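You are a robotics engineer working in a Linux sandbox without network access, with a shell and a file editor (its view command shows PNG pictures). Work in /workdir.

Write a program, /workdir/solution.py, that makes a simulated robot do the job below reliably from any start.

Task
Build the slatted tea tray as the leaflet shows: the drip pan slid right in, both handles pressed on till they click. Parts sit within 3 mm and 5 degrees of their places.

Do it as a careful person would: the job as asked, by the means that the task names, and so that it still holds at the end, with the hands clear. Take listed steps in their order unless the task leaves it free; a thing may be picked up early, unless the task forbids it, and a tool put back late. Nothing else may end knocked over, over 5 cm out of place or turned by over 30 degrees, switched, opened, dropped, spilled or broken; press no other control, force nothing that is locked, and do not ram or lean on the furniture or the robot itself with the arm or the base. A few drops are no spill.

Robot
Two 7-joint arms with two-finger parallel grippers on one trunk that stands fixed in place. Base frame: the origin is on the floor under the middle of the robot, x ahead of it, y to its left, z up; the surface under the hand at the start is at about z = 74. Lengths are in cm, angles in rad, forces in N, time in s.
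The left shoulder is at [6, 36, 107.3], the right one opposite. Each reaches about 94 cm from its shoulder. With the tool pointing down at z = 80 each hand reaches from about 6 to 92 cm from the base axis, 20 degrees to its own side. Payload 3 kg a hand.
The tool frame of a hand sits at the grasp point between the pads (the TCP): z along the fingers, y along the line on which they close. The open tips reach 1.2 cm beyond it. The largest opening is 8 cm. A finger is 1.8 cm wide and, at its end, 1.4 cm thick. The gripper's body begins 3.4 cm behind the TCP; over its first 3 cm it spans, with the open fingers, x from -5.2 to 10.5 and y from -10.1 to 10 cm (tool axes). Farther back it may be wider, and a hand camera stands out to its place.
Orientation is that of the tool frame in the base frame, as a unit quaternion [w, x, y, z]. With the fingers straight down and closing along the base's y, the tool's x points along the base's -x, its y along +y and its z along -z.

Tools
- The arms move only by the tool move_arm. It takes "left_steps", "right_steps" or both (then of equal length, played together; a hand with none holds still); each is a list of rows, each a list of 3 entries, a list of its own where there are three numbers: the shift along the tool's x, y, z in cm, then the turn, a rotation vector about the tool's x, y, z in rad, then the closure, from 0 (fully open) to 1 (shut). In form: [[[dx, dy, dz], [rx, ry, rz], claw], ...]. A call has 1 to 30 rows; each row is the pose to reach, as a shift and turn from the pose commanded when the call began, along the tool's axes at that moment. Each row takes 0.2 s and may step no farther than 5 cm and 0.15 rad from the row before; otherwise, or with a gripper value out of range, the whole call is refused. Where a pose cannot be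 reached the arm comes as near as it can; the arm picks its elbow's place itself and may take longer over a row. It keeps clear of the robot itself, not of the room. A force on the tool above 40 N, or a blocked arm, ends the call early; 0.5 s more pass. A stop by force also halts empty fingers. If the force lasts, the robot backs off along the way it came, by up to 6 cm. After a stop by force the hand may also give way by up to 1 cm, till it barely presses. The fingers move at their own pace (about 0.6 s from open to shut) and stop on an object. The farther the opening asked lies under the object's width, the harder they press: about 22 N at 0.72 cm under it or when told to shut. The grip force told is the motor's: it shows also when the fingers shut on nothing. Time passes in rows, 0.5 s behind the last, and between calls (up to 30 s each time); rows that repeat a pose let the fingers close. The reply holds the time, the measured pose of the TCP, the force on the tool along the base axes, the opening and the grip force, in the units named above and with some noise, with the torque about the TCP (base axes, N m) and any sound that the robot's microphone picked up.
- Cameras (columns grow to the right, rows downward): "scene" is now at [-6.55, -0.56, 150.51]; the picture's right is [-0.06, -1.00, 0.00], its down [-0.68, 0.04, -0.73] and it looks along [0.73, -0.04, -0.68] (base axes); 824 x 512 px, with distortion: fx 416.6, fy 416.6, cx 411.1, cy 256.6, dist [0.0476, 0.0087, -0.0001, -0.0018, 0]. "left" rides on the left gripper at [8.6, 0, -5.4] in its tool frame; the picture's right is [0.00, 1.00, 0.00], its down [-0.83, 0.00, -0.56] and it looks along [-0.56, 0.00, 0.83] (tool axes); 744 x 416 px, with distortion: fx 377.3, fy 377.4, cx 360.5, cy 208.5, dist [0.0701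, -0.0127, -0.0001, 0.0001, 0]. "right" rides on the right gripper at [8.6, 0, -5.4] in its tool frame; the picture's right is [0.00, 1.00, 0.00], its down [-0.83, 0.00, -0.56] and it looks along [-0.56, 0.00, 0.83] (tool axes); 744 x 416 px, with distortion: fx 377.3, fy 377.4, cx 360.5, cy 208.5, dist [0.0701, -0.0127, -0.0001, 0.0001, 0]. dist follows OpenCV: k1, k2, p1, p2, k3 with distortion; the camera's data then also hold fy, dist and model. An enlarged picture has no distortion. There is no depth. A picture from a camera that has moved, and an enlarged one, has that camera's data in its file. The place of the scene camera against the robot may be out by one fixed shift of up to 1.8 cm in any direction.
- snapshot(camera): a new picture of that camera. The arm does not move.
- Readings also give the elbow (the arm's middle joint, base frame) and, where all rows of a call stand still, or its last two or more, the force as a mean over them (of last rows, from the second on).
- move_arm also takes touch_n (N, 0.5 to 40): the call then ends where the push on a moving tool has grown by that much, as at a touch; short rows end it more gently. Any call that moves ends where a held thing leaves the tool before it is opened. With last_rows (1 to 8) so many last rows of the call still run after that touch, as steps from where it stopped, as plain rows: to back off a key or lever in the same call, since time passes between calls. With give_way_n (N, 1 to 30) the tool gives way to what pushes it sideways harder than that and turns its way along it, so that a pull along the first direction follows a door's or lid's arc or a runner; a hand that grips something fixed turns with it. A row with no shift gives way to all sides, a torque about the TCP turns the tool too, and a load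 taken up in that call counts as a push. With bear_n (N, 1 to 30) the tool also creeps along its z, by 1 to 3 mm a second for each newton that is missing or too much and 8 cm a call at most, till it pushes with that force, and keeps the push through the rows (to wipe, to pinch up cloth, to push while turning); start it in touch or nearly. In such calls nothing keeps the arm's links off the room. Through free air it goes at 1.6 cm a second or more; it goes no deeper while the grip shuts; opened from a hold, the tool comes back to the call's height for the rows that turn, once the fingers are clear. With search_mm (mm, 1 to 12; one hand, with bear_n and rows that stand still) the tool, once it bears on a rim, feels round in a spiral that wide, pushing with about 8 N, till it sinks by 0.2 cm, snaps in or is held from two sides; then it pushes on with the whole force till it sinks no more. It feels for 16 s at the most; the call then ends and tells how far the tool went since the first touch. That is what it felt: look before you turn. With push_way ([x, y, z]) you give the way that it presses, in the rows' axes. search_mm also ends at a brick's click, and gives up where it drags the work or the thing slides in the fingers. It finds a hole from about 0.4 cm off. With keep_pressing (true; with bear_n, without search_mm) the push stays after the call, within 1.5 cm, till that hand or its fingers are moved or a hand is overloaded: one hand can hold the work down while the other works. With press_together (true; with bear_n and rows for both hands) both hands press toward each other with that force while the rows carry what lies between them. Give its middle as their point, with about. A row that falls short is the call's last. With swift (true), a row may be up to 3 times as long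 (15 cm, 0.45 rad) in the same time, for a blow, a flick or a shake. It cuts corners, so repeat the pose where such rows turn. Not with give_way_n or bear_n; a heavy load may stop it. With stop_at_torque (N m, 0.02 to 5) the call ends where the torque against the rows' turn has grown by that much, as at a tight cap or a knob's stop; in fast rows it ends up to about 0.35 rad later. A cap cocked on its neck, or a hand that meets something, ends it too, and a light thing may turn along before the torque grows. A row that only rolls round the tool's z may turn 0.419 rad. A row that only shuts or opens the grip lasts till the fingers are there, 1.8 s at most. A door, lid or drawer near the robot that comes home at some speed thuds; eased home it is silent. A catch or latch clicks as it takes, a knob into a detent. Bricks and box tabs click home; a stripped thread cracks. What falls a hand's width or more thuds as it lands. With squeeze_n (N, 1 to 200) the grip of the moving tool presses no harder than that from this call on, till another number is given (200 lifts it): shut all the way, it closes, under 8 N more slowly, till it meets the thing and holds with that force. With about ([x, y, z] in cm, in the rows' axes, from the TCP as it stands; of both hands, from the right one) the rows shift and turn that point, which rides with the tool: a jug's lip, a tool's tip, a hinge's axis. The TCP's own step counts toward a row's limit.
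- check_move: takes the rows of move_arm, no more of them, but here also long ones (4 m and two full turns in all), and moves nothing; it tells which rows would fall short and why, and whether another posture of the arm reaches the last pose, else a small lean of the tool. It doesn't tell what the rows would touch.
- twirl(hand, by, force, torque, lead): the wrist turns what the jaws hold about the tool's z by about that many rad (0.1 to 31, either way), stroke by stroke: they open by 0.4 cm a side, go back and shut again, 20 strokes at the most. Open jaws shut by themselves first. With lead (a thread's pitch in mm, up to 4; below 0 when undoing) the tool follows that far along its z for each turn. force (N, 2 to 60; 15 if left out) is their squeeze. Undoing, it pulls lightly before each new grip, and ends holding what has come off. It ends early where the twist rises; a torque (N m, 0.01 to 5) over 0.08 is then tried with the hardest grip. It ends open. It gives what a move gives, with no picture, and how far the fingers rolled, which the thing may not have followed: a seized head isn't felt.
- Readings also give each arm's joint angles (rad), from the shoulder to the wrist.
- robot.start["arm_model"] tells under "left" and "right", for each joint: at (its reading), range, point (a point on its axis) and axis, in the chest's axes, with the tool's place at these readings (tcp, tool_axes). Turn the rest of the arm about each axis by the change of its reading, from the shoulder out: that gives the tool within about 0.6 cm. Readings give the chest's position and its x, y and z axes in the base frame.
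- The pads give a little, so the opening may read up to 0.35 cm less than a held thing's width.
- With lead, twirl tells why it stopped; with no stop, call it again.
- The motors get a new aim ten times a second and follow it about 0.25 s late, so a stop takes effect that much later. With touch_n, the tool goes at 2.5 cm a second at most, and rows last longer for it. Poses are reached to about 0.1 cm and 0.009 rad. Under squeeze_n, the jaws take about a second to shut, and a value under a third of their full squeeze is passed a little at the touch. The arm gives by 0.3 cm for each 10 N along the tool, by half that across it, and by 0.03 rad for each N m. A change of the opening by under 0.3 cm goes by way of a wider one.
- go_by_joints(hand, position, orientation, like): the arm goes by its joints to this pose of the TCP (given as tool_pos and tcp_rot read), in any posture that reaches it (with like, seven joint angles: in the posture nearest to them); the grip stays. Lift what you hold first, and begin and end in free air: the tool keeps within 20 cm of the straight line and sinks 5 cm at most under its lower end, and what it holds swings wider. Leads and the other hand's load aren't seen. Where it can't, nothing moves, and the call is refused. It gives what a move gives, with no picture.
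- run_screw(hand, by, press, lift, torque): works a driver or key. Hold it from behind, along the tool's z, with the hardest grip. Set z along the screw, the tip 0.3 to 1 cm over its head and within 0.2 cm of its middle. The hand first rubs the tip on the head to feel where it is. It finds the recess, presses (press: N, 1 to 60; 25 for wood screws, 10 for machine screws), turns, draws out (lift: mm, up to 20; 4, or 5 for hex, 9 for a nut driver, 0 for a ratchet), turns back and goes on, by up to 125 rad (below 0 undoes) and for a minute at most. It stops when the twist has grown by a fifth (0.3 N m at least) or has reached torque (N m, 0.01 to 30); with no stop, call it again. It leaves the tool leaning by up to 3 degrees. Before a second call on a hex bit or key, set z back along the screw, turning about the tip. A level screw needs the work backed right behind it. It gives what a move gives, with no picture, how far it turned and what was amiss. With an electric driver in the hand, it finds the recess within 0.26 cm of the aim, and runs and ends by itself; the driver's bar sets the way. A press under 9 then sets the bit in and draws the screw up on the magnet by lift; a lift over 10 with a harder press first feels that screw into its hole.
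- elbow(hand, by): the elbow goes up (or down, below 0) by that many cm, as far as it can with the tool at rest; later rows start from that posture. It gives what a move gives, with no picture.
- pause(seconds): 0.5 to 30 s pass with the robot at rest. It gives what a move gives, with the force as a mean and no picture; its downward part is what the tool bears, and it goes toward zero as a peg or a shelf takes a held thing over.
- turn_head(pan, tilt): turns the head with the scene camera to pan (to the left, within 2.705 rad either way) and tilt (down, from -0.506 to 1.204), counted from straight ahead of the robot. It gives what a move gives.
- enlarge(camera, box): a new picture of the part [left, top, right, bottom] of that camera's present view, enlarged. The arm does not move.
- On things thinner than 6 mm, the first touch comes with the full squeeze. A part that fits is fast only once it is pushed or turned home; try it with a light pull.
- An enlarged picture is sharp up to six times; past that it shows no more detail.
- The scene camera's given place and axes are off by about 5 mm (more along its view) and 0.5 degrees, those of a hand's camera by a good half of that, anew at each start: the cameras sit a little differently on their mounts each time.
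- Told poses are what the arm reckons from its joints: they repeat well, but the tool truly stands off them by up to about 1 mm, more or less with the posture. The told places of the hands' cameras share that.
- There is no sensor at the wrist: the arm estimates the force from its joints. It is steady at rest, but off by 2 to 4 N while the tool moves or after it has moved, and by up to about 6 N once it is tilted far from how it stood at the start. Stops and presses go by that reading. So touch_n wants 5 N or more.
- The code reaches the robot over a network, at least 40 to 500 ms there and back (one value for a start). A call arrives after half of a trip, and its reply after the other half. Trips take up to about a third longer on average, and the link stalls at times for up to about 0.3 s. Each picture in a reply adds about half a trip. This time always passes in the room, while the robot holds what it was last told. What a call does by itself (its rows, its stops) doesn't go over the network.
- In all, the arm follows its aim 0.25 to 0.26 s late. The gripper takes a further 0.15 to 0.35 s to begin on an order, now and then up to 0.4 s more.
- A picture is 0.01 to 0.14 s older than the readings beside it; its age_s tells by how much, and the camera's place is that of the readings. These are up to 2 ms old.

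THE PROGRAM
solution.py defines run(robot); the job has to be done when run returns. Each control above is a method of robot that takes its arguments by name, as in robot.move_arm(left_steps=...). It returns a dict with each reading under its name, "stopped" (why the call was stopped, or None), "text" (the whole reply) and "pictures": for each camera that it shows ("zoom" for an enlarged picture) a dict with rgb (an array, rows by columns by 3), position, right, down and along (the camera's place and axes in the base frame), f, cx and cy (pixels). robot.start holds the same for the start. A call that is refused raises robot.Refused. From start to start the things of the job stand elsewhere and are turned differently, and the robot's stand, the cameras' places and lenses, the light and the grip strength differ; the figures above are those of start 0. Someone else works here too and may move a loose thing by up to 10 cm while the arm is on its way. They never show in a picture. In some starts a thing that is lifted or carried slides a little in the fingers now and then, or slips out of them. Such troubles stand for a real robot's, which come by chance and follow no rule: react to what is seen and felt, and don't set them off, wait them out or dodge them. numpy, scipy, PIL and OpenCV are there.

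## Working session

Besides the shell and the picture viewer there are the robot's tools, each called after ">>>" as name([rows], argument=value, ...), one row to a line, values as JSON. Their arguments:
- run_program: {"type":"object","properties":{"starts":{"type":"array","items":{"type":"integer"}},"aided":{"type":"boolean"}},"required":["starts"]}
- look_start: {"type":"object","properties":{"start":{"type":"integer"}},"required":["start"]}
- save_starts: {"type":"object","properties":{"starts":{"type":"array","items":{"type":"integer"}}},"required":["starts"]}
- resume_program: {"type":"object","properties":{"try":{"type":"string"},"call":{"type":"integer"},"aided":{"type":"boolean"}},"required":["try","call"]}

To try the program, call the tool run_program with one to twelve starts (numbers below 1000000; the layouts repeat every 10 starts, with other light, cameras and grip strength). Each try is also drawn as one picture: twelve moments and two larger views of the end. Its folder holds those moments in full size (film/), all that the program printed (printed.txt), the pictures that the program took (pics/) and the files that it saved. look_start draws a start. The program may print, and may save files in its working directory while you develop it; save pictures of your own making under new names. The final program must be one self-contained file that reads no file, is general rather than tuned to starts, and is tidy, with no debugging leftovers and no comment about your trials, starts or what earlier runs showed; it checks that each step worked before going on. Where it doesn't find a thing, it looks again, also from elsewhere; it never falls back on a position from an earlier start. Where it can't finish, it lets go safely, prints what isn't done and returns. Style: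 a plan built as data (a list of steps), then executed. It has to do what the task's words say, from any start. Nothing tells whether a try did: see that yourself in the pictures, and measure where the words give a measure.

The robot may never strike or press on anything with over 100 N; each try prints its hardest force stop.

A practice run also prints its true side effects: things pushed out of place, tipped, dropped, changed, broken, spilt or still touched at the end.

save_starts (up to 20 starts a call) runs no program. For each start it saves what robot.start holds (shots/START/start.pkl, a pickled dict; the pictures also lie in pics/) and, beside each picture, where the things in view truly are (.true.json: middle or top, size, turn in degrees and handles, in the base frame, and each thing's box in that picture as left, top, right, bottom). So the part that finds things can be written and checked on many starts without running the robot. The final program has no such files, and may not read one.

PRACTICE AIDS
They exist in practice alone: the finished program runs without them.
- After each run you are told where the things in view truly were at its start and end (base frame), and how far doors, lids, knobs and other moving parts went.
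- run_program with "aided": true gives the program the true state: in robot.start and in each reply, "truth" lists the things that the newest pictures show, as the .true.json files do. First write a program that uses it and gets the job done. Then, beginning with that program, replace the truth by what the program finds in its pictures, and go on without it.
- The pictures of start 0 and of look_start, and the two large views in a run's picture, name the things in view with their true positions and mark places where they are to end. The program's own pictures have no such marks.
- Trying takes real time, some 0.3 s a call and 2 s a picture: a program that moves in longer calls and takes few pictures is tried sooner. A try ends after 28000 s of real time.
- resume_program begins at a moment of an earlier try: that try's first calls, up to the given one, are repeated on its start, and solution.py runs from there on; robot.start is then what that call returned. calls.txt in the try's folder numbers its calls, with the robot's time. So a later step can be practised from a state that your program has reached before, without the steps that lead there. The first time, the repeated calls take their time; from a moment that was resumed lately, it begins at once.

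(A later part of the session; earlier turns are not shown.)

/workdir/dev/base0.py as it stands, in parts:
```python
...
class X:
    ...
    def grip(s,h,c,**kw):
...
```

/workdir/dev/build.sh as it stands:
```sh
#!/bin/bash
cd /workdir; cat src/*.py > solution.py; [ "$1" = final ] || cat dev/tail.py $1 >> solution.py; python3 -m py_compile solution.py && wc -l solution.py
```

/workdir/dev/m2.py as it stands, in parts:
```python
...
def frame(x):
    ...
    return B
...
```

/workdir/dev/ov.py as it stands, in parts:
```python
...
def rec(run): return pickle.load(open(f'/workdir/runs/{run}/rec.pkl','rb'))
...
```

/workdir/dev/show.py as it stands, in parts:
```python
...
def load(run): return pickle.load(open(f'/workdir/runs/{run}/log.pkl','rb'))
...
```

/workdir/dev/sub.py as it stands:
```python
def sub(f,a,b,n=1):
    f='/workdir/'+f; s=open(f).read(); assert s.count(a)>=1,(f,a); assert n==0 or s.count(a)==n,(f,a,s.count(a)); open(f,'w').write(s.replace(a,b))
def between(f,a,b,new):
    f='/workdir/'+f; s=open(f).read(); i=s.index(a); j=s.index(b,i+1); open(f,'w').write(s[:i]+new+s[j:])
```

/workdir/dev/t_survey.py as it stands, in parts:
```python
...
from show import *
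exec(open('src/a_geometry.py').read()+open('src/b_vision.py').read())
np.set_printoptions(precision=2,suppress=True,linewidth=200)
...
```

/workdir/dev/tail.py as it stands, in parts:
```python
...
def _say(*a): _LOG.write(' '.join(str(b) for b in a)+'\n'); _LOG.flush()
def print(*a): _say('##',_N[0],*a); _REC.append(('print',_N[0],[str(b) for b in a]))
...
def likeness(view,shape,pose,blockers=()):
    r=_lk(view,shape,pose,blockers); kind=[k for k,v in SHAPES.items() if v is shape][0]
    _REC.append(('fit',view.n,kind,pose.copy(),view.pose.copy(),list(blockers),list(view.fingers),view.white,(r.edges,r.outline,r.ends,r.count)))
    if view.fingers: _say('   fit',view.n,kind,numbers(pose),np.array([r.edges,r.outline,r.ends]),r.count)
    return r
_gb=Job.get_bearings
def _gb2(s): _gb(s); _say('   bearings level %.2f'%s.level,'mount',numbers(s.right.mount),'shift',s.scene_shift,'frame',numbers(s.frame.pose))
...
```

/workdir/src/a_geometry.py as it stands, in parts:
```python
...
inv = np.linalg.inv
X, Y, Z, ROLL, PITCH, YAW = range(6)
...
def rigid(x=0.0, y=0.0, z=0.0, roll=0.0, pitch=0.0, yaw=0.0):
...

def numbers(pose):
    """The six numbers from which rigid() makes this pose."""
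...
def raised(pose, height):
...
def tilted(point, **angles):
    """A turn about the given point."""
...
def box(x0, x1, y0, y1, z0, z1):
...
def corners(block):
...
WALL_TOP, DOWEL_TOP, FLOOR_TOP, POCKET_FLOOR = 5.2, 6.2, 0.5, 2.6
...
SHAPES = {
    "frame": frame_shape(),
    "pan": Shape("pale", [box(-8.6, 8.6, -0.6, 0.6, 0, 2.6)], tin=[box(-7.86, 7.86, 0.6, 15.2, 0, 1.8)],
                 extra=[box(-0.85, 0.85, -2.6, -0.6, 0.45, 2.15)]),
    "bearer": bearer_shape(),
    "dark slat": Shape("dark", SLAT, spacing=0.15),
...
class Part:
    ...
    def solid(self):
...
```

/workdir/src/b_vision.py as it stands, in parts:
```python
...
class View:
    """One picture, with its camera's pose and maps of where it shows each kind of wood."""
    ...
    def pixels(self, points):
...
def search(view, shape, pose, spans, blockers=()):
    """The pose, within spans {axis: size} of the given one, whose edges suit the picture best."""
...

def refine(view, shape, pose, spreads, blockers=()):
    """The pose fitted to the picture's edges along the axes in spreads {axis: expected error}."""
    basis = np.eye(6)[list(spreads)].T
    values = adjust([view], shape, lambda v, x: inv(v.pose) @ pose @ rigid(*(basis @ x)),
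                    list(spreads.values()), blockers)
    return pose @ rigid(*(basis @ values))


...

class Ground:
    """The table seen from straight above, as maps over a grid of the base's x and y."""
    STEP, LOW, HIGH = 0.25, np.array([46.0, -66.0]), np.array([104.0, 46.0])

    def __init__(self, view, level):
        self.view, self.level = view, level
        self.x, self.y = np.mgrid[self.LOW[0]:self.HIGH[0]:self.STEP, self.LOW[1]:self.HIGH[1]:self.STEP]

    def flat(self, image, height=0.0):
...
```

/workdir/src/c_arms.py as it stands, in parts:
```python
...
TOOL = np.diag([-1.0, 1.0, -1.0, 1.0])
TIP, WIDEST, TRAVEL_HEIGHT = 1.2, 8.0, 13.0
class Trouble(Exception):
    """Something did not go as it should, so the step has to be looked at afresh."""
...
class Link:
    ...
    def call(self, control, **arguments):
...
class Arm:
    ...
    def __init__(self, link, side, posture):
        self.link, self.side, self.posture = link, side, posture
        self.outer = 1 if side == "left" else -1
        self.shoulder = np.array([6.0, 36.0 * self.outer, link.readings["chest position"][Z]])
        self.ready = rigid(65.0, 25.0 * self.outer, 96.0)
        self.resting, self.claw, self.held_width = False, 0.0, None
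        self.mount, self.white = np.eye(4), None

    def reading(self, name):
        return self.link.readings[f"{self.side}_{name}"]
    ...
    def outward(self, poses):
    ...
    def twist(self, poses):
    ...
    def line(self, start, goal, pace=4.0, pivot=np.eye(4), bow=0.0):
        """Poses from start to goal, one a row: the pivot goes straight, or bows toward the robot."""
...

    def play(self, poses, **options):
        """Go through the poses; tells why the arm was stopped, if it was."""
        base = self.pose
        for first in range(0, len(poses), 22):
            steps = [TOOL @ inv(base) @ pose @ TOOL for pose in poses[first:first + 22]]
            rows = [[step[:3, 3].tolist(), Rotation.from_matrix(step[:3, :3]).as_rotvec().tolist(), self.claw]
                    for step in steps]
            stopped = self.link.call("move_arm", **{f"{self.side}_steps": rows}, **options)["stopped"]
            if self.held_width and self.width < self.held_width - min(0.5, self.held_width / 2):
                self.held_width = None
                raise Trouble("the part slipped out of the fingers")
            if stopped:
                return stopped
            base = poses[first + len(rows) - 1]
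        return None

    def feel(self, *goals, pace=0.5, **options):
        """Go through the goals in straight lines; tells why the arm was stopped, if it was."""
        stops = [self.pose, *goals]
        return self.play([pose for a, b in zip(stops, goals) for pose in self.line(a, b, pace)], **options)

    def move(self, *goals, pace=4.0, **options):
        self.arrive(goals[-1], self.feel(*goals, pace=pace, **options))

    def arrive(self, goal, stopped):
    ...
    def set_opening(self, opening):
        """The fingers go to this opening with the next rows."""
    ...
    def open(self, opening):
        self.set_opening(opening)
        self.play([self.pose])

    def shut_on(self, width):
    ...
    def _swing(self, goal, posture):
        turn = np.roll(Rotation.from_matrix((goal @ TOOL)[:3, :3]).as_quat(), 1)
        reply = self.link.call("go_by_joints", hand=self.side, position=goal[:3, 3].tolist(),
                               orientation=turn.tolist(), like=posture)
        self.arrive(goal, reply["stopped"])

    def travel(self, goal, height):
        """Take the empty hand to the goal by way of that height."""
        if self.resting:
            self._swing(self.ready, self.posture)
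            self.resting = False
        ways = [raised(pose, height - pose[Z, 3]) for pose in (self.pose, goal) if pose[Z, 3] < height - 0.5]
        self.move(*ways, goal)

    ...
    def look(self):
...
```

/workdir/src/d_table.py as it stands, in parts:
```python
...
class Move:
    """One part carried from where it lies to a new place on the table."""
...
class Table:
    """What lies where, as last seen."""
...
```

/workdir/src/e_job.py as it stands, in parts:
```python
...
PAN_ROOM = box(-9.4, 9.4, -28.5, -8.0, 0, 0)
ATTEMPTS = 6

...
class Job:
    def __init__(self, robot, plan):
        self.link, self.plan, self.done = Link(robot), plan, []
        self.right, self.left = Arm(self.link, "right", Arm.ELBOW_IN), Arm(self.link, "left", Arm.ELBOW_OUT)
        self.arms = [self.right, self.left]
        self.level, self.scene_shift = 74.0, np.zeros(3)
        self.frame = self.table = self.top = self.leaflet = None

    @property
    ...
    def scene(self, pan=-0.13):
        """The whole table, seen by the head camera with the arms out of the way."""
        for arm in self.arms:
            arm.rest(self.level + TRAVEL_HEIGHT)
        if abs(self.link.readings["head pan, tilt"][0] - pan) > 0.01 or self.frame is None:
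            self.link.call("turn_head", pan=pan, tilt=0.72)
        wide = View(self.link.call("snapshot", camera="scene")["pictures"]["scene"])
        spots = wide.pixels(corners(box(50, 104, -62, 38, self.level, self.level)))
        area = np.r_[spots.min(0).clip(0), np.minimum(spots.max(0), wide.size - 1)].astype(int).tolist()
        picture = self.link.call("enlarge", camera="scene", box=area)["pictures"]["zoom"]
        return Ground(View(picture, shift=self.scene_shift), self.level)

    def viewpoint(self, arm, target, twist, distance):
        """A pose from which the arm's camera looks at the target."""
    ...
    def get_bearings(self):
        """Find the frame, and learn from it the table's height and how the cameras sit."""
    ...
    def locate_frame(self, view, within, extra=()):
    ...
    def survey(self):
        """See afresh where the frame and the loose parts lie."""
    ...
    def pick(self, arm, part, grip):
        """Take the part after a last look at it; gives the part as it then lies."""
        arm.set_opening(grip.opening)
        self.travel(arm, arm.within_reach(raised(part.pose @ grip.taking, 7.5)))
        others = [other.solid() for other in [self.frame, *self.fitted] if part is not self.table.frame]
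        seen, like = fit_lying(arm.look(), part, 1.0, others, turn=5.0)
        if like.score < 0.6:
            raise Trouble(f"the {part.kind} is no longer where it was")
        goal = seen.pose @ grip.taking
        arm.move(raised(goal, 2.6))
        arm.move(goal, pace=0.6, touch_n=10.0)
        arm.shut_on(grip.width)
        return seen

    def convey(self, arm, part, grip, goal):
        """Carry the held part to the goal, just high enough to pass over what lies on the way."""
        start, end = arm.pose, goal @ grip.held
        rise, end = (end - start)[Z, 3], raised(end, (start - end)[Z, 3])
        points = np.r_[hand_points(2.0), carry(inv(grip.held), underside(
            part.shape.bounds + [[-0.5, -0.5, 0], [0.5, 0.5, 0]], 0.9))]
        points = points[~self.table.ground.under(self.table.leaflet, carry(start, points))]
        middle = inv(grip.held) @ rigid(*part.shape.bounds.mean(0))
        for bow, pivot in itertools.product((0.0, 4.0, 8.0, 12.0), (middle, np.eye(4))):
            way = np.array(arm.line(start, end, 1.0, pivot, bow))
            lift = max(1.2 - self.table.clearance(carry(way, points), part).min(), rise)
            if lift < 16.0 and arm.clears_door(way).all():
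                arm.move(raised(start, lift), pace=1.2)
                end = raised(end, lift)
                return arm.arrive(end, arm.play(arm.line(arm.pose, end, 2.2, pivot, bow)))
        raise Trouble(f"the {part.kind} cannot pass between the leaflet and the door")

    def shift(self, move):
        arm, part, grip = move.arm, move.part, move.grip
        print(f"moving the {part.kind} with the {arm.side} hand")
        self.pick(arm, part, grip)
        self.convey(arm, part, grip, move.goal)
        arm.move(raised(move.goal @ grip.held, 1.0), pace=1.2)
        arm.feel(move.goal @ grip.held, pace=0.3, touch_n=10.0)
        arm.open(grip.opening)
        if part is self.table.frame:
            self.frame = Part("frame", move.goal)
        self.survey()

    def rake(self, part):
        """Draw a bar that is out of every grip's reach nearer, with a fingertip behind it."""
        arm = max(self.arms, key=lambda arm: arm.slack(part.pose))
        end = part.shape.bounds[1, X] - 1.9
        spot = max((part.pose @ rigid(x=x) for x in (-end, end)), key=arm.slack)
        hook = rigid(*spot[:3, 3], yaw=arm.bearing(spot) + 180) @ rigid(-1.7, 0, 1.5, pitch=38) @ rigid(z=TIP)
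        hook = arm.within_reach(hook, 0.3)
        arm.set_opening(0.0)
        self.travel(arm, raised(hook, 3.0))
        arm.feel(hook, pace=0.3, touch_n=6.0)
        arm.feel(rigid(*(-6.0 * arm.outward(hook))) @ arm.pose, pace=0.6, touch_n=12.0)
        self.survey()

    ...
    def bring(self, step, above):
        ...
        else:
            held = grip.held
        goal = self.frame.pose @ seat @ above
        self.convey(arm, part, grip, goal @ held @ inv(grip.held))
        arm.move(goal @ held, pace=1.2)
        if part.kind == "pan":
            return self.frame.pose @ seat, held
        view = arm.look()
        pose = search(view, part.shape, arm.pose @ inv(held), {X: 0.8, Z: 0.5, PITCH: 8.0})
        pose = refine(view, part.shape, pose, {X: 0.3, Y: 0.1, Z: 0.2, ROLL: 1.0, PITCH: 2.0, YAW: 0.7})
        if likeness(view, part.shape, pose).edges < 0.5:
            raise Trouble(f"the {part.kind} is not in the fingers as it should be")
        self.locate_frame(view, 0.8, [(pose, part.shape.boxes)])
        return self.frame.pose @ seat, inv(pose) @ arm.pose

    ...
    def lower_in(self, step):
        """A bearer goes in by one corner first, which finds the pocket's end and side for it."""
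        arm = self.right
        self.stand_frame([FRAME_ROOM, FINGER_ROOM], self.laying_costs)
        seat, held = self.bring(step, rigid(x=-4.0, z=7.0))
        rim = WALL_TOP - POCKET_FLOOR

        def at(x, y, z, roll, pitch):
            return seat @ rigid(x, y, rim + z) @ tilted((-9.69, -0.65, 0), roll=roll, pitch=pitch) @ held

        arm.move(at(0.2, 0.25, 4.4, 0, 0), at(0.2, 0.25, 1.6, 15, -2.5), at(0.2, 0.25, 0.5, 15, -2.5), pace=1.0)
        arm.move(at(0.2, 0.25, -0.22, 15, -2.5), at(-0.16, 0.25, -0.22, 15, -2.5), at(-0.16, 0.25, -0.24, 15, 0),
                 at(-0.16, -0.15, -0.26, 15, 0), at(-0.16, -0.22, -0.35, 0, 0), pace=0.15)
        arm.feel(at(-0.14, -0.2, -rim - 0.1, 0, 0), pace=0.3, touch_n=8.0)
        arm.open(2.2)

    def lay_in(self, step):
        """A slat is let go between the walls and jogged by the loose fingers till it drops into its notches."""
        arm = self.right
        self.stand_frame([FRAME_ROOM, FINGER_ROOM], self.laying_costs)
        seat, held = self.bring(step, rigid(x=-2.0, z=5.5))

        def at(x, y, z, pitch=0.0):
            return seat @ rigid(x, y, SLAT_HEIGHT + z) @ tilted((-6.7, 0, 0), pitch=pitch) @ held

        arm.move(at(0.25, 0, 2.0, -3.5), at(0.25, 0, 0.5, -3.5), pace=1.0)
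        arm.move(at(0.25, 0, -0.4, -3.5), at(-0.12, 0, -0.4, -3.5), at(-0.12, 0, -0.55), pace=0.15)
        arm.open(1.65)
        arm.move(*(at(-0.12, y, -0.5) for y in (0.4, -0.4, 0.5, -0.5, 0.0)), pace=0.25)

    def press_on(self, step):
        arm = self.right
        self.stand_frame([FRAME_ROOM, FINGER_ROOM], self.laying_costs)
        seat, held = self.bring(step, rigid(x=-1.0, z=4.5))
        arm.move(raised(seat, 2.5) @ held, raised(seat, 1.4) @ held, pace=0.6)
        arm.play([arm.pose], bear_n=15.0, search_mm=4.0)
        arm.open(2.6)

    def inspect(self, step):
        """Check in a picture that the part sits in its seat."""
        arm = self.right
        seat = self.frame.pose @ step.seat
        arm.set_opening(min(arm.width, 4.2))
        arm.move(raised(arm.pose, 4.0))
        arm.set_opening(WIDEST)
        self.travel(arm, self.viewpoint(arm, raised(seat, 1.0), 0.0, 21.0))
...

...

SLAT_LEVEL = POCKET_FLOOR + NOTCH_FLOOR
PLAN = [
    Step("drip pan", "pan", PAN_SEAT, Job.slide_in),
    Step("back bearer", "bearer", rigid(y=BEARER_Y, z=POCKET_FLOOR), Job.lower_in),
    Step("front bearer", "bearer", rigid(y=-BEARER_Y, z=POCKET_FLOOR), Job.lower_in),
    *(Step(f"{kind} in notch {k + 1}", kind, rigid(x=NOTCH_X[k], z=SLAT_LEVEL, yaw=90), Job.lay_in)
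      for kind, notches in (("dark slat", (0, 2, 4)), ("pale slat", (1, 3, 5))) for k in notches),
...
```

```bash
cd /workdir && python3 - <<'EOF'
import sys; sys.path.insert(0,'/workdir/dev')
from sub import *
# ---- arms
sub('src/c_arms.py','''        self.mount, self.white = np.eye(4), None
''','''        self.mount, self.white = np.eye(4), None
        self.aim = self.pose        # the commanded pose, from which the rows count
''')
between('src/c_arms.py','    def play(','    def move(','''    def play(self, poses, **options):
        """Go through the poses; tells why the arm was stopped, if it was."""
        for first in range(0, len(poses), 26):
            steps = [TOOL @ inv(self.aim) @ pose @ TOOL for pose in poses[first:first + 26]]
            rows = [[step[:3, 3].tolist(), Rotation.from_matrix(step[:3, :3]).as_rotvec().tolist(), self.claw]
                    for step in steps]
            stopped = self.link.call("move_arm", **{f"{self.side}_steps": rows}, **options)["stopped"]
            goal = poses[first + len(rows) - 1]
            miss = numbers(inv(goal) @ self.pose)
            self.aim = self.pose if stopped or "bear_n" in options else goal @ rigid(*(0.3 * miss))
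            if self.held_width and self.width < self.held_width - min(0.5, self.held_width / 2):
                self.held_width = None
                raise Trouble("the part slipped out of the fingers")
            if stopped:
                return stopped
        return None

    def feel(self, *goals, pace=0.5, **options):
        """Go through the goals in straight lines; tells why the arm was stopped, if it was."""
        stops = [self.aim, *goals]
        return self.play([pose for a, b in zip(stops, goals) for pose in self.line(a, b, pace)], **options)

''')
sub('src/c_arms.py','self.play([self.pose])','self.play([self.aim])')
sub('src/c_arms.py','''        self.arrive(goal, reply["stopped"])''','''        self.aim = self.pose if reply["stopped"] else goal
        self.arrive(goal, reply["stopped"])''')
sub('src/c_arms.py','for pose in (self.pose, goal) if','for pose in (self.aim, goal) if')
# ---- vision
sub('src/b_vision.py','''def refine(view, shape, pose, spreads, blockers=()):''','''def refine(view, shape, pose, spreads, blockers=(), reaches=(4, 3, 2, 2)):''')
sub('src/b_vision.py','''list(spreads.values()), blockers)
''','''list(spreads.values()), blockers, reaches)
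''')
sub('src/b_vision.py','''class Ground:''','''def fit_held(view, shape, pose):
    """A part fitted to a picture as it sits in the fingers, in which it may have slid or turned."""
    spreads = {X: 0.3, Y: 0.1, Z: 0.15, ROLL: 1.0, PITCH: 1.5, YAW: 0.7}
    best, merit = pose, 0.0
    for x, pitch in itertools.product((0.0, -0.45, 0.45, -0.9, 0.9), (0.0, -5.0, 5.0, -10.0, 10.0)):
        toll = 0.05 * abs(x) + 0.006 * abs(pitch)
        if merit < 0.95 - toll:
            fit = refine(view, shape, pose @ tilted((0, 0, 1.2), pitch=pitch) @ rigid(x=x), spreads,
                         reaches=(14, 9, 5, 3, 2))
            best, merit = max((best, merit), (fit, likeness(view, shape, fit).edges - toll), key=lambda pair: pair[1])
    return best, merit


class Ground:''')
# ---- job
f='src/e_job.py'
sub(f,'''        self.frame = self.table = self.top = self.leaflet = None
''','''        self.frame = self.table = self.top = self.leaflet = self.zoom = self.load = None
''')
between(f,'        if abs(self.link.readings["head pan','        picture = self.link.call("enlarge"','''        if self.zoom is None:
            self.link.call("turn_head", pan=pan, tilt=0.72)
            wide = View(self.link.call("snapshot", camera="scene")["pictures"]["scene"])
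            spots = wide.pixels(corners(box(50, 104, -62, 38, self.level, self.level)))
            self.zoom = np.r_[spots.min(0).clip(0), np.minimum(spots.max(0), wide.size - 1)].astype(int).tolist()
''')
sub(f,'box=area','box=self.zoom')
sub(f,'''        if like.score < 0.6:
            raise Trouble(f"the {part.kind} is no longer''','''        if like.edges + like.outline < 1.2:
            raise Trouble(f"the {part.kind} is no longer''')
sub(f,'''        arm.shut_on(grip.width)
        return seen
''','''        arm.shut_on(grip.width)
        self.load = Move(part, seen.pose, arm, grip)
''')
sub(f,'''Take the part after a last look at it; gives the part as it then lies.''','''Take the part after a last look at it.''')
sub(f,'start, end = arm.pose, goal @ grip.held','start, end = arm.aim, goal @ grip.held')
sub(f,'arm.line(arm.pose, end, 2.2','arm.line(arm.aim, end, 2.2')
between(f,'    def shift(','    def rake(','''    def put_down(self, move):
        arm, goal = move.arm, move.goal @ move.grip.held
        self.convey(arm, move.part, move.grip, move.goal)
        arm.move(raised(goal, 1.0), pace=1.2)
        arm.feel(goal, pace=0.3, touch_n=10.0)
        arm.open(move.grip.opening)

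    def shift(self, move):
        print(f"moving the {move.part.kind} with the {move.arm.side} hand")
        self.pick(move.arm, move.part, move.grip)
        self.put_down(move)
        if move.part is self.table.frame:
            self.frame = Part("frame", move.goal)
        self.survey()

    def let_go(self):
        """Put back what is held, and lift the hands clear."""
        for arm in self.arms:
            if arm.held_width:
                self.put_down(self.load)
            if not arm.resting:
                arm.open(min(arm.width + 0.8, WIDEST))
                arm.feel(raised(arm.aim, 4.0), pace=1.0)

''')
between(f,'''        pose = search(view, part.shape, arm.pose @ inv(held)''','''        self.locate_frame(view, 0.8''','''        pose, merit = fit_held(view, part.shape, arm.pose @ inv(held))
        print("moving: held", numbers(held @ inv(arm.pose) @ pose), merit)
        if merit < 0.5:
            raise Trouble(f"the {part.kind} is not in the fingers as it should be")
''')
sub(f,'''        self.pick(arm, part, grip)
        if part.kind != "pan" and''','''        self.pick(arm, part, grip)
        self.table.loose.remove(part)
        if part.kind != "pan" and''')
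between(f,'''        rim = WALL_TOP - POCKET_FLOOR''','''        arm.move(at(0.2, 0.25, 4.4''','''        rim, side = WALL_TOP - POCKET_FLOOR, np.sign(arm.outward(seat) @ seat[:3, Y])

        def at(x, y, z, roll, pitch):
            corner = tilted((-9.69, -0.65 * side, 0), roll=roll * side, pitch=pitch)
            return seat @ rigid(x, y * side, rim + z) @ corner @ held

''')
sub(f,'rigid(x=-2.0, z=5.5)','rigid(x=-1.0, z=5.5)')
sub(f,'''        arm.play([arm.pose], bear_n=15.0, search_mm=4.0)
''','''        arm.play([arm.aim], bear_n=20.0, search_mm=4.0)
''')
between(f,'    def inspect(','SLAT_LEVEL =','''    def offset(self, view, step):
        """How far a view shows the step's part from its seat, and how well it shows it."""
        seat, shape = self.frame.pose @ step.seat, SHAPES[step.kind]
        others = [part.solid() for part in [self.frame, *self.fitted] if not np.allclose(part.pose, seat)]
        pose = refine(view, shape, seat, {X: 0.2, Y: 0.1, Z: 0.2, PITCH: 1.0, YAW: 0.7}, others)
        return numbers(inv(seat) @ pose), likeness(view, shape, pose, others)

    def inspect(self, step):
        """Check in a picture, taken from the side, that the part sits in its seat."""
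        arm, seat = self.right, self.frame.pose @ step.seat
        side = np.sign((self.frame.pose - seat)[:3, 3] @ seat[:3, Y]) * (-1 if step.kind == "pan" else 1)
        spot = seat @ rigid(y=7.0 * side, z=1.0)
        arm.move(raised(arm.aim, 4.0))
        arm.set_opening(WIDEST)
        arm.move(self.viewpoint(arm, spot, arm.twist(arm.aim), 22.0))
        view = arm.look()
        self.locate_frame(view, 1.0, [(seat, SHAPES[step.kind].boxes)])
        off, like = self.offset(view, step)
        print(step.name, off.round(2), round(float(like.edges), 2))
        if like.edges < 0.65 or np.abs(off[:ROLL]).max() > 0.25 or np.abs(off[ROLL:]).max() > 2.5:
            raise Trouble("it does not sit in its place")

    def carry_out(self, step):
        for attempt in range(ATTEMPTS):
            try:
                if attempt:
                    self.let_go()
                if self.frame is None:
                    self.get_bearings()
                if attempt or self.table is None:
                    self.survey()
                step.method(self, step)
                self.inspect(step)
                self.done.append(step)
                self.table = Table(self.table.ground, self.top, self.leaflet, self.frame, self.fitted, self.table.loose)
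                return True
            except Trouble as trouble:
                print(f"{step.name}: {trouble}")
        return False


''')
sub(f,'ATTEMPTS = 6','ATTEMPTS = 3')
sub(f,'''        others = [other.solid() for other in [self.frame, *self.fitted] if part is not self.table.frame]''','''        others = [other.solid() for other in [self.frame, *self.fitted] if part.kind != "frame"]''')
sub(f,'if move.part is self.table.frame:','if move.part.kind == "frame":')
sub('dev/tail.py',"    if view.fingers: _say(","    if view.fingers and not _Q[0]: _say(")
sub('dev/tail.py',"_gb=Job.get_bearings","""_Q=[0]; _fh=fit_held
def fit_held(v,sh,p):
    _Q[0]=1; r=_fh(v,sh,p); _Q[0]=0; likeness(v,sh,r[0]); return r
_gb=Job.get_bearings""")
EOF
grep -n "table.frame\|self.frame" src/d_table.py | head -20
cat > dev/x_handles.py <<'EOF'
PLAN[:]=PLAN[-2:]
EOF
dev/build.sh dev/x_handles.py
```

```text
67:        self.frame, self.fitted, self.loose = frame, fitted, loose
73:            gone = [without, *(self.fitted if without is self.frame else ())]
75:            for part in (part for part in [self.frame, *self.fitted, *self.loose] if part not in gone):
159:        _, staying, blockers = rate(self.frame.pose[None], False)
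160:        move = Move(self.frame, self.frame.pose, cost=min(staying, default=np.inf))
163:            costs += FRAME_TOLL + 0.01 * apart(poses, self.frame.pose) + 0.002 * turn_between(poses, self.frame.pose)
164:            other = self.best_move(self.frame, poses, costs, arms[:1], grips)
1386 solution.py
```

```bash
cd /workdir && cat > dev/x_handles.py <<'EOF'
PLAN[:]=PLAN[-2:]+PLAN[:-2]
def _stop(job,step): raise KeyError('test over')
PLAN[2].method=_stop
EOF
dev/build.sh dev/x_handles.py; cat > dev/lg.sh <<'EOF'
#!/bin/bash
# lg.sh RUN from to : compact log
awk -v a=${2:-0} -v b=${3:-99999} '{if($1 ~ /^[0-9]+$/) n=$1} n>=a && n<=b' /workdir/runs/$1/log.txt | grep -v '^  File\|^    \|snapshot\|enlarge\|go_b' | sed 's/  */ /g; s/the commanded pose now lies.*//; s/the force on the tool changed by as much as was asked/TOUCH/' | cut -c1-${4:-170}
EOF
chmod +x dev/lg.sh
```

```text
1388 solution.py
```

>>> run_program(starts=[16,11])

```text
start 16: the program ran to its end; ended at 143 s after 62 calls; force stops 0; side effects: none; picture: runs/011_start16/film.png
truly, at the start (base frame, cm): tea tray frame middle [79.8, -12.4, 77.1], turned -89.0 degrees; drip pan middle [82.0, -37.0, 75.3], turned -86.0 degrees; notched bearer middle [60.5, -28.3, 74.9], turned 96.0 degrees; notched bearer middle [66.2, -19.0, 74.9], turned -95.0 degrees; dark slat middle [80.9, 10.7, 74.8], turned -61.0 degrees; pale slat middle [63.9, 5.9, 74.8], turned -74.0 degrees; dark slat middle [87.1, 19.9, 74.8], turned 87.0 degrees; pale slat middle [65.3, 11.4, 74.8], turned -98.0 degrees; dark slat middle [81.1, 30.5, 74.8], turned -158.0 degrees; pale slat middle [69.7, 21.0, 74.8], turned 129.0 degrees; tray handle middle [63.4, -1.4, 75.5], turned 52.0 degrees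; tray handle middle [58.5, -7.8, 75.5], turned 97.0 degrees; needle case middle [58.0, 45.5, 72.9], turned -85.0 degrees; wax tin middle [66.0, 46.5, 73.0], turned -90.0 degrees
truly, at the end (base frame, cm): tea tray frame middle [79.8, -12.4, 77.1], turned -89.0 degrees; drip pan middle [82.0, -37.0, 75.3], turned -86.0 degrees; notched bearer middle [60.5, -28.3, 74.9], turned 96.0 degrees; notched bearer middle [68.3, -21.7, 74.6], turned -96.0 degrees; dark slat middle [80.9, 10.7, 74.8], turned -61.0 degrees; pale slat middle [63.9, 5.9, 74.8], turned -74.0 degrees; dark slat middle [87.1, 19.9, 74.8], turned 87.0 degrees; pale slat middle [65.3, 11.4, 74.8], turned -98.0 degrees; dark slat middle [81.1, 30.5, 74.8], turned -158.0 degrees; pale slat middle [69.7, 21.0, 74.8], turned 129.0 degrees; tray handle middle [58.0, 21.6, 75.5], turned 0.0 degrees; tray handle middle [58.5, -7.8, 75.5], turned 97.0 degrees
truly, parts that move: kit box inner wall turns from 90 (shut) to 0 (open) degrees: -0 at the start, -0 to -0 on the way, -0 at the end
44 left handle: the part slipped out of the fingers
52 left handle: the bearer is no longer where it was
60 left handle: the bearer is no longer where it was

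start 11: the program ran to its end; ended at 155 s after 81 calls; force stops 0; side effects: none; picture: runs/011_start11/film.png
truly, at the start (base frame, cm): tea tray frame middle [80.4, -7.0, 77.1], turned -102.0 degrees; drip pan middle [81.4, -36.2, 75.3], turned -100.0 degrees; notched bearer middle [58.9, -23.8, 74.9], turned 88.0 degrees; notched bearer middle [64.2, -35.6, 74.9], turned 100.0 degrees; dark slat middle [84.1, 7.9, 74.8], turned -96.0 degrees; pale slat middle [64.8, 8.9, 74.8], turned -87.0 degrees; dark slat middle [83.3, 12.7, 74.8], turned -101.0 degrees; pale slat middle [69.0, 20.1, 74.8], turned -93.0 degrees; dark slat middle [92.9, 20.5, 74.8], turned -106.0 degrees; pale slat middle [77.0, 26.2, 74.8], turned 66.0 degrees; tray handle middle [61.3, 2.3, 75.5], turned -70.0 degrees; tray handle middle [63.0, -7.6, 75.5], turned -23.0 degrees
truly, at the end (base frame, cm): tea tray frame middle [74.7, -12.8, 77.1], turned -70.0 degrees; drip pan middle [81.4, -36.2, 75.3], turned -100.0 degrees; notched bearer middle [58.9, -23.8, 74.9], turned 88.0 degrees; notched bearer middle [64.2, -35.6, 74.9], turned 100.0 degrees; dark slat middle [84.1, 7.9, 74.8], turned -96.0 degrees; pale slat middle [64.8, 8.9, 74.8], turned -87.0 degrees; dark slat middle [83.3, 12.7, 74.8], turned -101.0 degrees; pale slat middle [69.0, 20.1, 74.8], turned -93.0 degrees; dark slat middle [92.9, 20.5, 74.8], turned -106.0 degrees; pale slat middle [77.0, 26.2, 74.8], turned 66.0 degrees; tray handle middle [71.3, -3.6, 80.8], turned -70.0 degrees; tray handle middle [78.1, -22.1, 80.8], turned -70.0 degrees; tray leaflet middle [104.1, -10.3, 87.3], turned -90.0 degrees
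truly, parts that move: kit box inner wall turns from 90 (shut) to 0 (open) degrees: -0 at the start, -0 to -0 on the way, -0 at the end
EXC KeyError('test over') at call 81
66 left handle [ 0.11 -0.01 -0.21  0.   -0.33  0.14] 0.92
81 right handle [-0.06  0.05  0.04 -0.    0.04  0.06] 0.91
```

```bash
cd /workdir; dev/lg.sh 011_start16 24 62 260; echo; dev/lg.sh 011_start11 40 99 400
```

```text
24 r move 21 [ 63.06 -1.4 84.51 0.15 -0.07 142.55] w 2.61 F [0.9, -0.2, 1.4] t 56.6 
 fit 25 handle [ 63.37 -1.5 74.14 0. 0. 142.38] [0.83 0.76 0.43] 190
26 r move 2 [ 63.36 -1.57 79.69 0.15 -0.07 142.55] w 2.61 F [1.1, -0.7, 1.5] t 58.2 
27 r move 5 {'touch_n': 10.0} [ 63.34 -1.51 77.02 0.15 -0.07 142.55] w 2.61 F [1.4, -0.5, 2.2] t 60.0 
28 r move 1 [ 63.39 -1.48 77.05 0.15 -0.07 142.08] w 1.32 F [1.0, -0.4, 1.4] t 61.2 
29 r move 3 [ 63.38 -1.47 79.83 0.15 -0.07 142.08] w 1.32 F [1.7, -0.9, -1.4] t 62.6 
30 r move 11 [57.91 21.48 79.85 -0.16 -0.32 90.16] w 1.32 F [1.0, -0.5, 0.5] t 65.6 
31 r move 2 [58.07 21.45 78.07 -0.16 -0.32 90.32] w 1.32 F [0.9, 0.2, 1.9] t 66.8 
32 r move 4 {'touch_n': 10.0} [58.04 21.55 77.19 -0.08 -0.08 90. ] w 1.32 F [-1.0, -1.2, 4.9] t 68.3 
33 r move 1 [58.03 21.54 77.2 -0.08 0.08 89.92] w 2.64 F [0.1, 0.2, 1.1] t 70.4 
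34 r move 16 [ 64.92 -25.01 95.98 0.11 -0.11 -0.23] w 2.64 F [1.8, 1.8, 1.8] t 74.4 
 survey real 78 cpu 10 frame [ 79.77 -12.35 -88.56] pan[76,-38,-86] pale s[69,21,39] bearer[61,-28,97] dark s[81,11,29] bearer[66,-19,86] dark s[87,20,-3] dark s[80,30,112] pale s[65,11,173] pale s[64,6,16] handle[58,21,90] handle[58,-8,7]
## 36 moving the bearer with the right hand
38 r move 14 [ 65.97 -19.07 83.59 -9.01 0.08 85.85] w 2.64 F [0.7, -0.5, 2.0] t 86.9 
 fit 39 bearer [ 66.05 -18.98 74.14 0. 0. 85.07] [0.95 0.61 0.15] 411
40 r move 2 [ 65.84 -18.96 78.55 -8.93 0.11 85.2 ] w 2.64 F [0.8, 0.0, 1.2] t 88.5 
41 r move 5 {'touch_n': 10.0} [ 65.9 -18.96 75.9 -8.93 0.11 85.2 ] w 2.64 F [1.5, 1.2, 2.3] t 90.3 
42 r move 1 [ 65.9 -18.97 75.97 -8.93 0.11 85.2 ] w 1.26 F [1.5, 1.2, 1.7] t 91.7 
43 r move 2 [ 65.85 -18.96 77.31 -8.93 0.11 85.2 ] w 1.26 F [1.9, 0.3, -0.8] t 92.9 
44 r move 11 [ 66.42 -31.05 77.31 -4.73 0.05 79.36] w 0.0 F [0.9, -0.1, 1.9] t 95.0 stopped in row 8 (right hand): the held thing left the tool; the commanded pose is now the measured one
## 44 left handle: the part slipped out of the fingers
45 r move 1 [ 66.37 -30.87 77.31 -4.64 -0.01 79.61] w 0.81 F [1.1, 0.8, 0.9] t 96.4 
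46 r move 5 [ 66.41 -30.85 81.35 -4.72 0.06 79.61] w 0.81 F [1.2, -0.1, 0.3] t 98.2 
47 r move 14 [ 65.05 -24.94 96.02 0. 0.46 0. ] w 0.81 F [1.4, 0.0, -0.4] t 101.7 
 survey real 107 cpu 15 frame [ 79.79 -12.35 -88.55] pan[76,-38,-86] bearer[61,-28,97] pale s[69,21,39] dark s[81,11,29] dark s[80,30,112] dark s[87,20,-3] pale s[65,11,173] pale s[64,6,16] bearer[68,-22,84] handle[58,21,90] handle[58,-8,7]
## 49 moving the bearer with the right hand
51 r move 14 [ 67.91 -21.72 83.46 -8.85 -0.03 84.39] w 2.61 F [0.8, -0.3, -0.4] t 115.6 
 fit 52 bearer [ 67.88 -21.93 74.14 0. 0. 83.86] [0.57 0.4 0.02] 406
## 52 left handle: the bearer is no longer where it was
53 r move 1 [ 67.9 -21.74 83.47 -8.85 -0.03 84.39] w 3.39 F [0.4, -0.6, -0.2] t 117.4 
54 r move 5 [ 67.91 -21.66 87.45 -8.85 -0.03 84.39] w 3.39 F [1.2, -0.5, -0.1] t 119.2 
55 r move 13 [ 64.97 -25. 96.07 -0.23 -0.23 -0.34] w 3.39 F [1.0, 0.5, -0.4] t 122.5 
 survey real 129 cpu 21 frame [ 79.77 -12.36 -88.56] pan[76,-38,-86] pale s[69,21,39] bearer[61,-28,97] dark s[81,11,29] dark s[87,20,-3] pale s[65,11,173] pale s[64,6,16] dark s[80,30,112] bearer[68,-22,84] handle[58,21,90] handle[58,-8,7]
## 57 moving the bearer with the right hand
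59 r move 14 [ 67.94 -21.7 83.46 -8.78 0.05 84.3 ] w 2.61 F [-0.3, 0.0, 1.1] t 136.4 
 fit 60 bearer [ 67.88 -21.95 74.14 0. 0. 83.85] [0.56 0.38 0. ] 406
## 60 left handle: the bearer is no longer where it was
61 r move 14 [ 64.97 -24.94 95.97 0.12 -0.23 -0.23] w 2.61 F [2.0, 0.5, 1.9] t 140.5 

40 r move 2 [73.12 -5.56 81.24 0.11 -0.23 77.5 ] w 3.21 F [0.7, 1.9, 0.4] t 83.2 
41 r move 5 {'touch_n': 10.0} [73.16 -5.58 78.54 0.09 -0.07 77.5 ] w 3.21 F [0.0, 0.5, 1.1] t 84.9 
42 r move 1 [73.16 -5.57 78.55 0.09 -0.07 77.5 ] w 1.19 F [1.2, 0.8, 1.8] t 86.2 
43 r move 2 [73.08 -5.59 79.69 0.14 0.18 77.41] w 1.19 F [0.7, 1.8, -2.8] t 87.4 
44 r move 5 [ 67.57 -15.54 79.77 -0.01 0.41 110.2 ] w 1.19 F [0.6, 1.4, -3.0] t 89.2 
45 r move 1 [ 67.53 -15.53 79.54 -0.16 0.03 110.2 ] w 1.19 F [-0.3, 1.3, -2.5] t 90.1 
46 r move 4 {'touch_n': 10.0} [ 67.52 -15.56 78.52 -0.19 -0.13 110.27] w 1.19 F [-0.7, 1.7, -1.2] t 91.5 
47 r move 1 [ 67.59 -15.56 78.57 -0.19 -0.13 110.2 ] w 3.19 F [0.5, 0.4, 1.2] t 92.8 
48 r move 18 [ 65.07 -24.95 95.97 0.11 0.23 -0.23] w 3.19 F [1.3, 1.0, -0.9] t 97.1 
 survey real 109 cpu 16 frame [ 74.55 -13.07 -69.33] pale s[77,26,157] pan[75,-35,-100] pale s[64,9,4] dark s[93,20,165] bearer[59,-24,88] bearer[64,-36,100] dark s[83,13,170] pale s[69,20,-2] dark s[84,8,175] handle[62,14,1] handle[61,2,21]
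52 r move 9 [60.85 2.23 84.52 -9.23 -0.05 20.93] w 2.6 F [1.0, 0.8, 0.9] t 108.1 
 fit 53 handle [61.05 2.22 74.1 0. 0. 20.1 ] [0.87 0.87 0.58] 231
54 r move 2 [61. 2.44 79.65 -9.11 -0.12 20.24] w 2.6 F [-0.2, 0.5, 1.0] t 109.4 
55 r move 5 {'touch_n': 10.0} [60.97 2.37 76.98 -9.11 -0.12 20.24] w 2.6 F [-0.8, 1.2, 0.6] t 111.2 
56 r move 1 [60.97 2.37 77. -9.11 -0.16 19.77] w 1.32 F [0.0, 0.6, 0.7] t 112.6 
57 r move 9 [60.96 2.38 86.68 -9.11 -0.16 19.77] w 1.32 F [-0.2, 2.0, 0.2] t 115.1 
58 r move 6 [70.14 -4.1 86.59 0.09 -0.13 20.73] w 1.32 F [1.4, 1.8, -0.5] t 117.0 
59 r move 1 [70.18 -4.19 86.61 0.23 -0.04 20.73] w 1.32 F [1.3, 0.8, 0.4] t 117.8 
 fit 60 handle [70.05 -4.25 83.89 0.89 0.86 20.74] [0.82 0.84 0.68] 98
## 60 moving: held [-0.14 -0.02 0.18 0.66 0.9 0.01] 0.82221097
 fit 60 frame [ 74.54 -13. 74.1 0. 0. -69.81] [0.92 0.92 0.82] 360
61 r move 7 [71.24 -3.69 83.35 -0.52 -0.96 20.17] w 1.32 F [0.3, 0.7, 2.7] t 120.5 
62 r move 1 {'bear_n': 20.0, 'search_mm': 4.0} [71.03 -3.74 82.24 -0.86 -0.89 20.16] w 1.32 F [-0.8, 1.1, 2.8] t 125.0 stopped in row 1 (right hand): it sank and bears again, or is held from two sides; the commanded pose is now the measured one the right tool went since the first touch: [-0.23, -0.1, -0.9] heard: snap
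63 r move 1 [71.08 -3.72 82.24 -0.86 -0.89 20.16] w 2.62 F [-0.1, 0.7, 1.0] t 126.6 
64 r move 2 [71.05 -3.76 86.16 -0.86 -0.89 20.16] w 2.62 F [1.3, 0.9, 0.0] t 127.7 
65 r move 3 [ 69.98 -11.25 93.07 0.24 0.08 14.48] w 8.01 F [-1.0, 1.5, 0.1] t 129.0 
 fit 66 frame [ 74.63 -13.02 74.1 0. 0. -70.04] [0.98 0.92 0.78] 1023
 fit 66 handle [71.38 -3.73 79.09 0. -0.33 20.11] [0.92 0.97 0.93] 229
## 66 left handle [ 0.11 -0.01 -0.21 0. -0.33 0.14] 0.92
67 r move 8 [62.28 13.76 84.58 0. 0. 0.92] w 2.55 F [0.3, 1.8, -0.8] t 132.1 
 fit 68 handle [62.6 13.97 74.1 0. 0. -0.55] [0.91 0.91 0.63] 231
69 r move 2 [62.62 13.92 79.67 -0.11 -0. -0.46] w 2.55 F [-0.4, 0.8, 0.6] t 133.7 
70 r move 5 {'touch_n': 10.0} [62.67 13.93 77.05 -0.11 -0. -0.46] w 2.55 F [0.3, 0.4, 0.5] t 135.4 
71 r move 1 [62.66 13.93 77.04 -0.11 -0. -0.46] w 1.32 F [0.7, 0.1, 1.1] t 136.5 
72 r move 9 [62.63 13.93 86.64 -0.11 -0. -0.46] w 1.32 F [-0.1, 1.1, 0.5] t 139.0 
73 r move 18 [ 76.94 -22.64 86.58 0.34 -0.06 19.81] w 1.32 F [1.2, 0.9, 1.0] t 143.2 
74 r move 1 [ 77.02 -22.68 86.53 0.34 -0.06 19.7 ] w 1.32 F [-0.2, 0.5, -1.4] t 144.1 
 fit 75 handle [ 76.86 -22.74 83.83 0.25 0.26 19.41] [0.83 0.89 0.8 ] 95
## 75 moving: held [-0.18 -0.01 0.2 -0.09 0.32 -0.29] 0.82939166
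 fit 75 frame [ 74.62 -12.97 74.1 0. 0. -69.95] [0.92 0.93 0.95] 408
76 r move 7 [ 78.12 -22.13 83.35 0.05 -0.36 20.15] w 1.32 F [0.7, 0.2, 0.6] t 147.0 
77 r move 1 {'bear_n': 20.0, 'search_mm': 4.0} [ 78.05 -22.13 82.32 0.04 0.23 20.15] w 1.32 F [0.1, 2.2, 2.9] t 150.6 stopped in row 1 (right hand): it sank and bears again, or is held from two sides; the commanded pose is now the measured one the right tool went since the first touch: [-0.08, 0.0, -0.8] heard: snap
78 r move 1 [ 78.05 -22.13 82.32 0.04 0.23 20.15] w 2.62 F [0.2, 1.0, 1.4] t 152.3 
79 r move 2 [ 78.02 -22.18 86.25 0.04 0.23 20.15] w 2.62 F [0.9, -0.1, -0.2] t 153.4 
80 r move 3 [ 72.24 -17.24 93.16 -0.05 -0.22 25.54] w 7.96 F [1.0, 2.1, 0.5] t 154.8 
 fit 81 frame [ 74.68 -12.97 74.1 0. 0. -69.89] [0.9 0.93 0.7 ] 1004
 fit 81 handle [ 77.99 -22.19 79.34 -0. 0.04 20.17] [0.91 0.97 0.9 ] 229
## 81 right handle [-0.06 0.05 0.04 -0. 0.04 0.06] 0.91
Traceback (most recent call last):
KeyError: 'test over'
```

```bash
cd /workdir && python3 dev/ov.py 011_start16 39,52r 0.5 2; cp pics/a.png pics/b.png; python3 dev/ov.py 011_start11 60,66 0.5 2; python3 -c "
import cv2,numpy as np
cv2.imwrite('pics/a.png',np.vstack([cv2.imread('pics/b.png'),cv2.imread('pics/a.png')]))
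import pickle
R=pickle.load(open('runs/011_start16/rec.pkl','rb'))
for r in R:
    if r[0]=='call' and r[1]==44: print(np.round([s[0]+s[1] for s in r[3]['right_steps']],2), r[4]['text'][-700:])
"; ls runs/011_start16/film; sed -n 50,62p runs/011_start16/calls.txt | cut -c1-150
```

```text
[[ 2.030e+00 -2.700e-01  4.000e-02 -1.000e-02  0.000e+00  2.000e-02]
 [ 4.060e+00 -5.400e-01  9.000e-02 -3.000e-02  0.000e+00  3.000e-02]
 [ 6.090e+00 -8.200e-01  1.300e-01 -4.000e-02  1.000e-02  5.000e-02]
 [ 8.120e+00 -1.090e+00  1.700e-01 -6.000e-02  1.000e-02  6.000e-02]
 [ 1.016e+01 -1.360e+00  2.200e-01 -7.000e-02  1.000e-02  8.000e-02]
 [ 1.219e+01 -1.630e+00  2.600e-01 -9.000e-02  1.000e-02  1.000e-01]
 [ 1.422e+01 -1.900e+00  3.100e-01 -1.000e-01  1.000e-02  1.100e-01]
 [ 1.626e+01 -2.170e+00  3.500e-01 -1.100e-01  1.000e-02  1.300e-01]
 [ 1.829e+01 -2.450e+00  4.000e-01 -1.300e-01  1.000e-02  1.400e-01]
 [ 2.033e+01 -2.720e+00  4.400e-01 -1.400e-01  1.000e-02  1.600e-01]
 [ 2.236e+01 -2.990e+00  4.900e-01 -1.600e-01  1.000e-02  1.800e-01]] 7, -0.012, 2.082, -0.003, 1.436, -0.019]
left_elbow: [2.11, 36.1, 139.72]
right_tool_pos: [66.42, -31.05, 77.31]
right_tcp_rot: [0.026, -0.638, 0.769, -0.032]
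right_force: [0.9, -0.1, 1.9]
right_moment: [0.06, 0.13, 0.04]
right_gripper_width: 0.0
right_finger_force: 17.9
right_joint angles: [0.29, 0.651, -0.188, 2.028, 0.223, 0.403, -1.447]
right_elbow: [31.0, -30.19, 127.5]
right joints allow a turn about the tool's z of: [4.014, -2.967]
chest position: [0.01, -0.08, 107.3]
chest axes: [[1.0, -0.0002, -0.0001], [0.0002, 1.0, 0.0008], [0.0001, -0.0008, 1.0]]
head pan, tilt: [-0.131, 0.723]
stopped in row 8 (right hand): the held thing left the tool; the commanded pose is now the measured one
00_0s.png
01_10s.png
02_29s.png
03_36s.png
04_52s.png
05_63s.png
06_74s.png
07_89s.png
08_102s.png
09_112s.png
10_133s.png
11_143s.png
50 111.9 s go_by_joints
51 115.6 s move_arm
52 115.8 s snapshot
53 117.4 s move_arm
54 119.2 s move_arm
55 122.5 s move_arm
56 124.9 s go_by_joints
57 125.1 s enlarge
58 132.9 s go_by_joints
59 136.4 s move_arm
60 136.7 s snapshot
61 140.5 s move_arm
62 142.7 s go_by_joints
```

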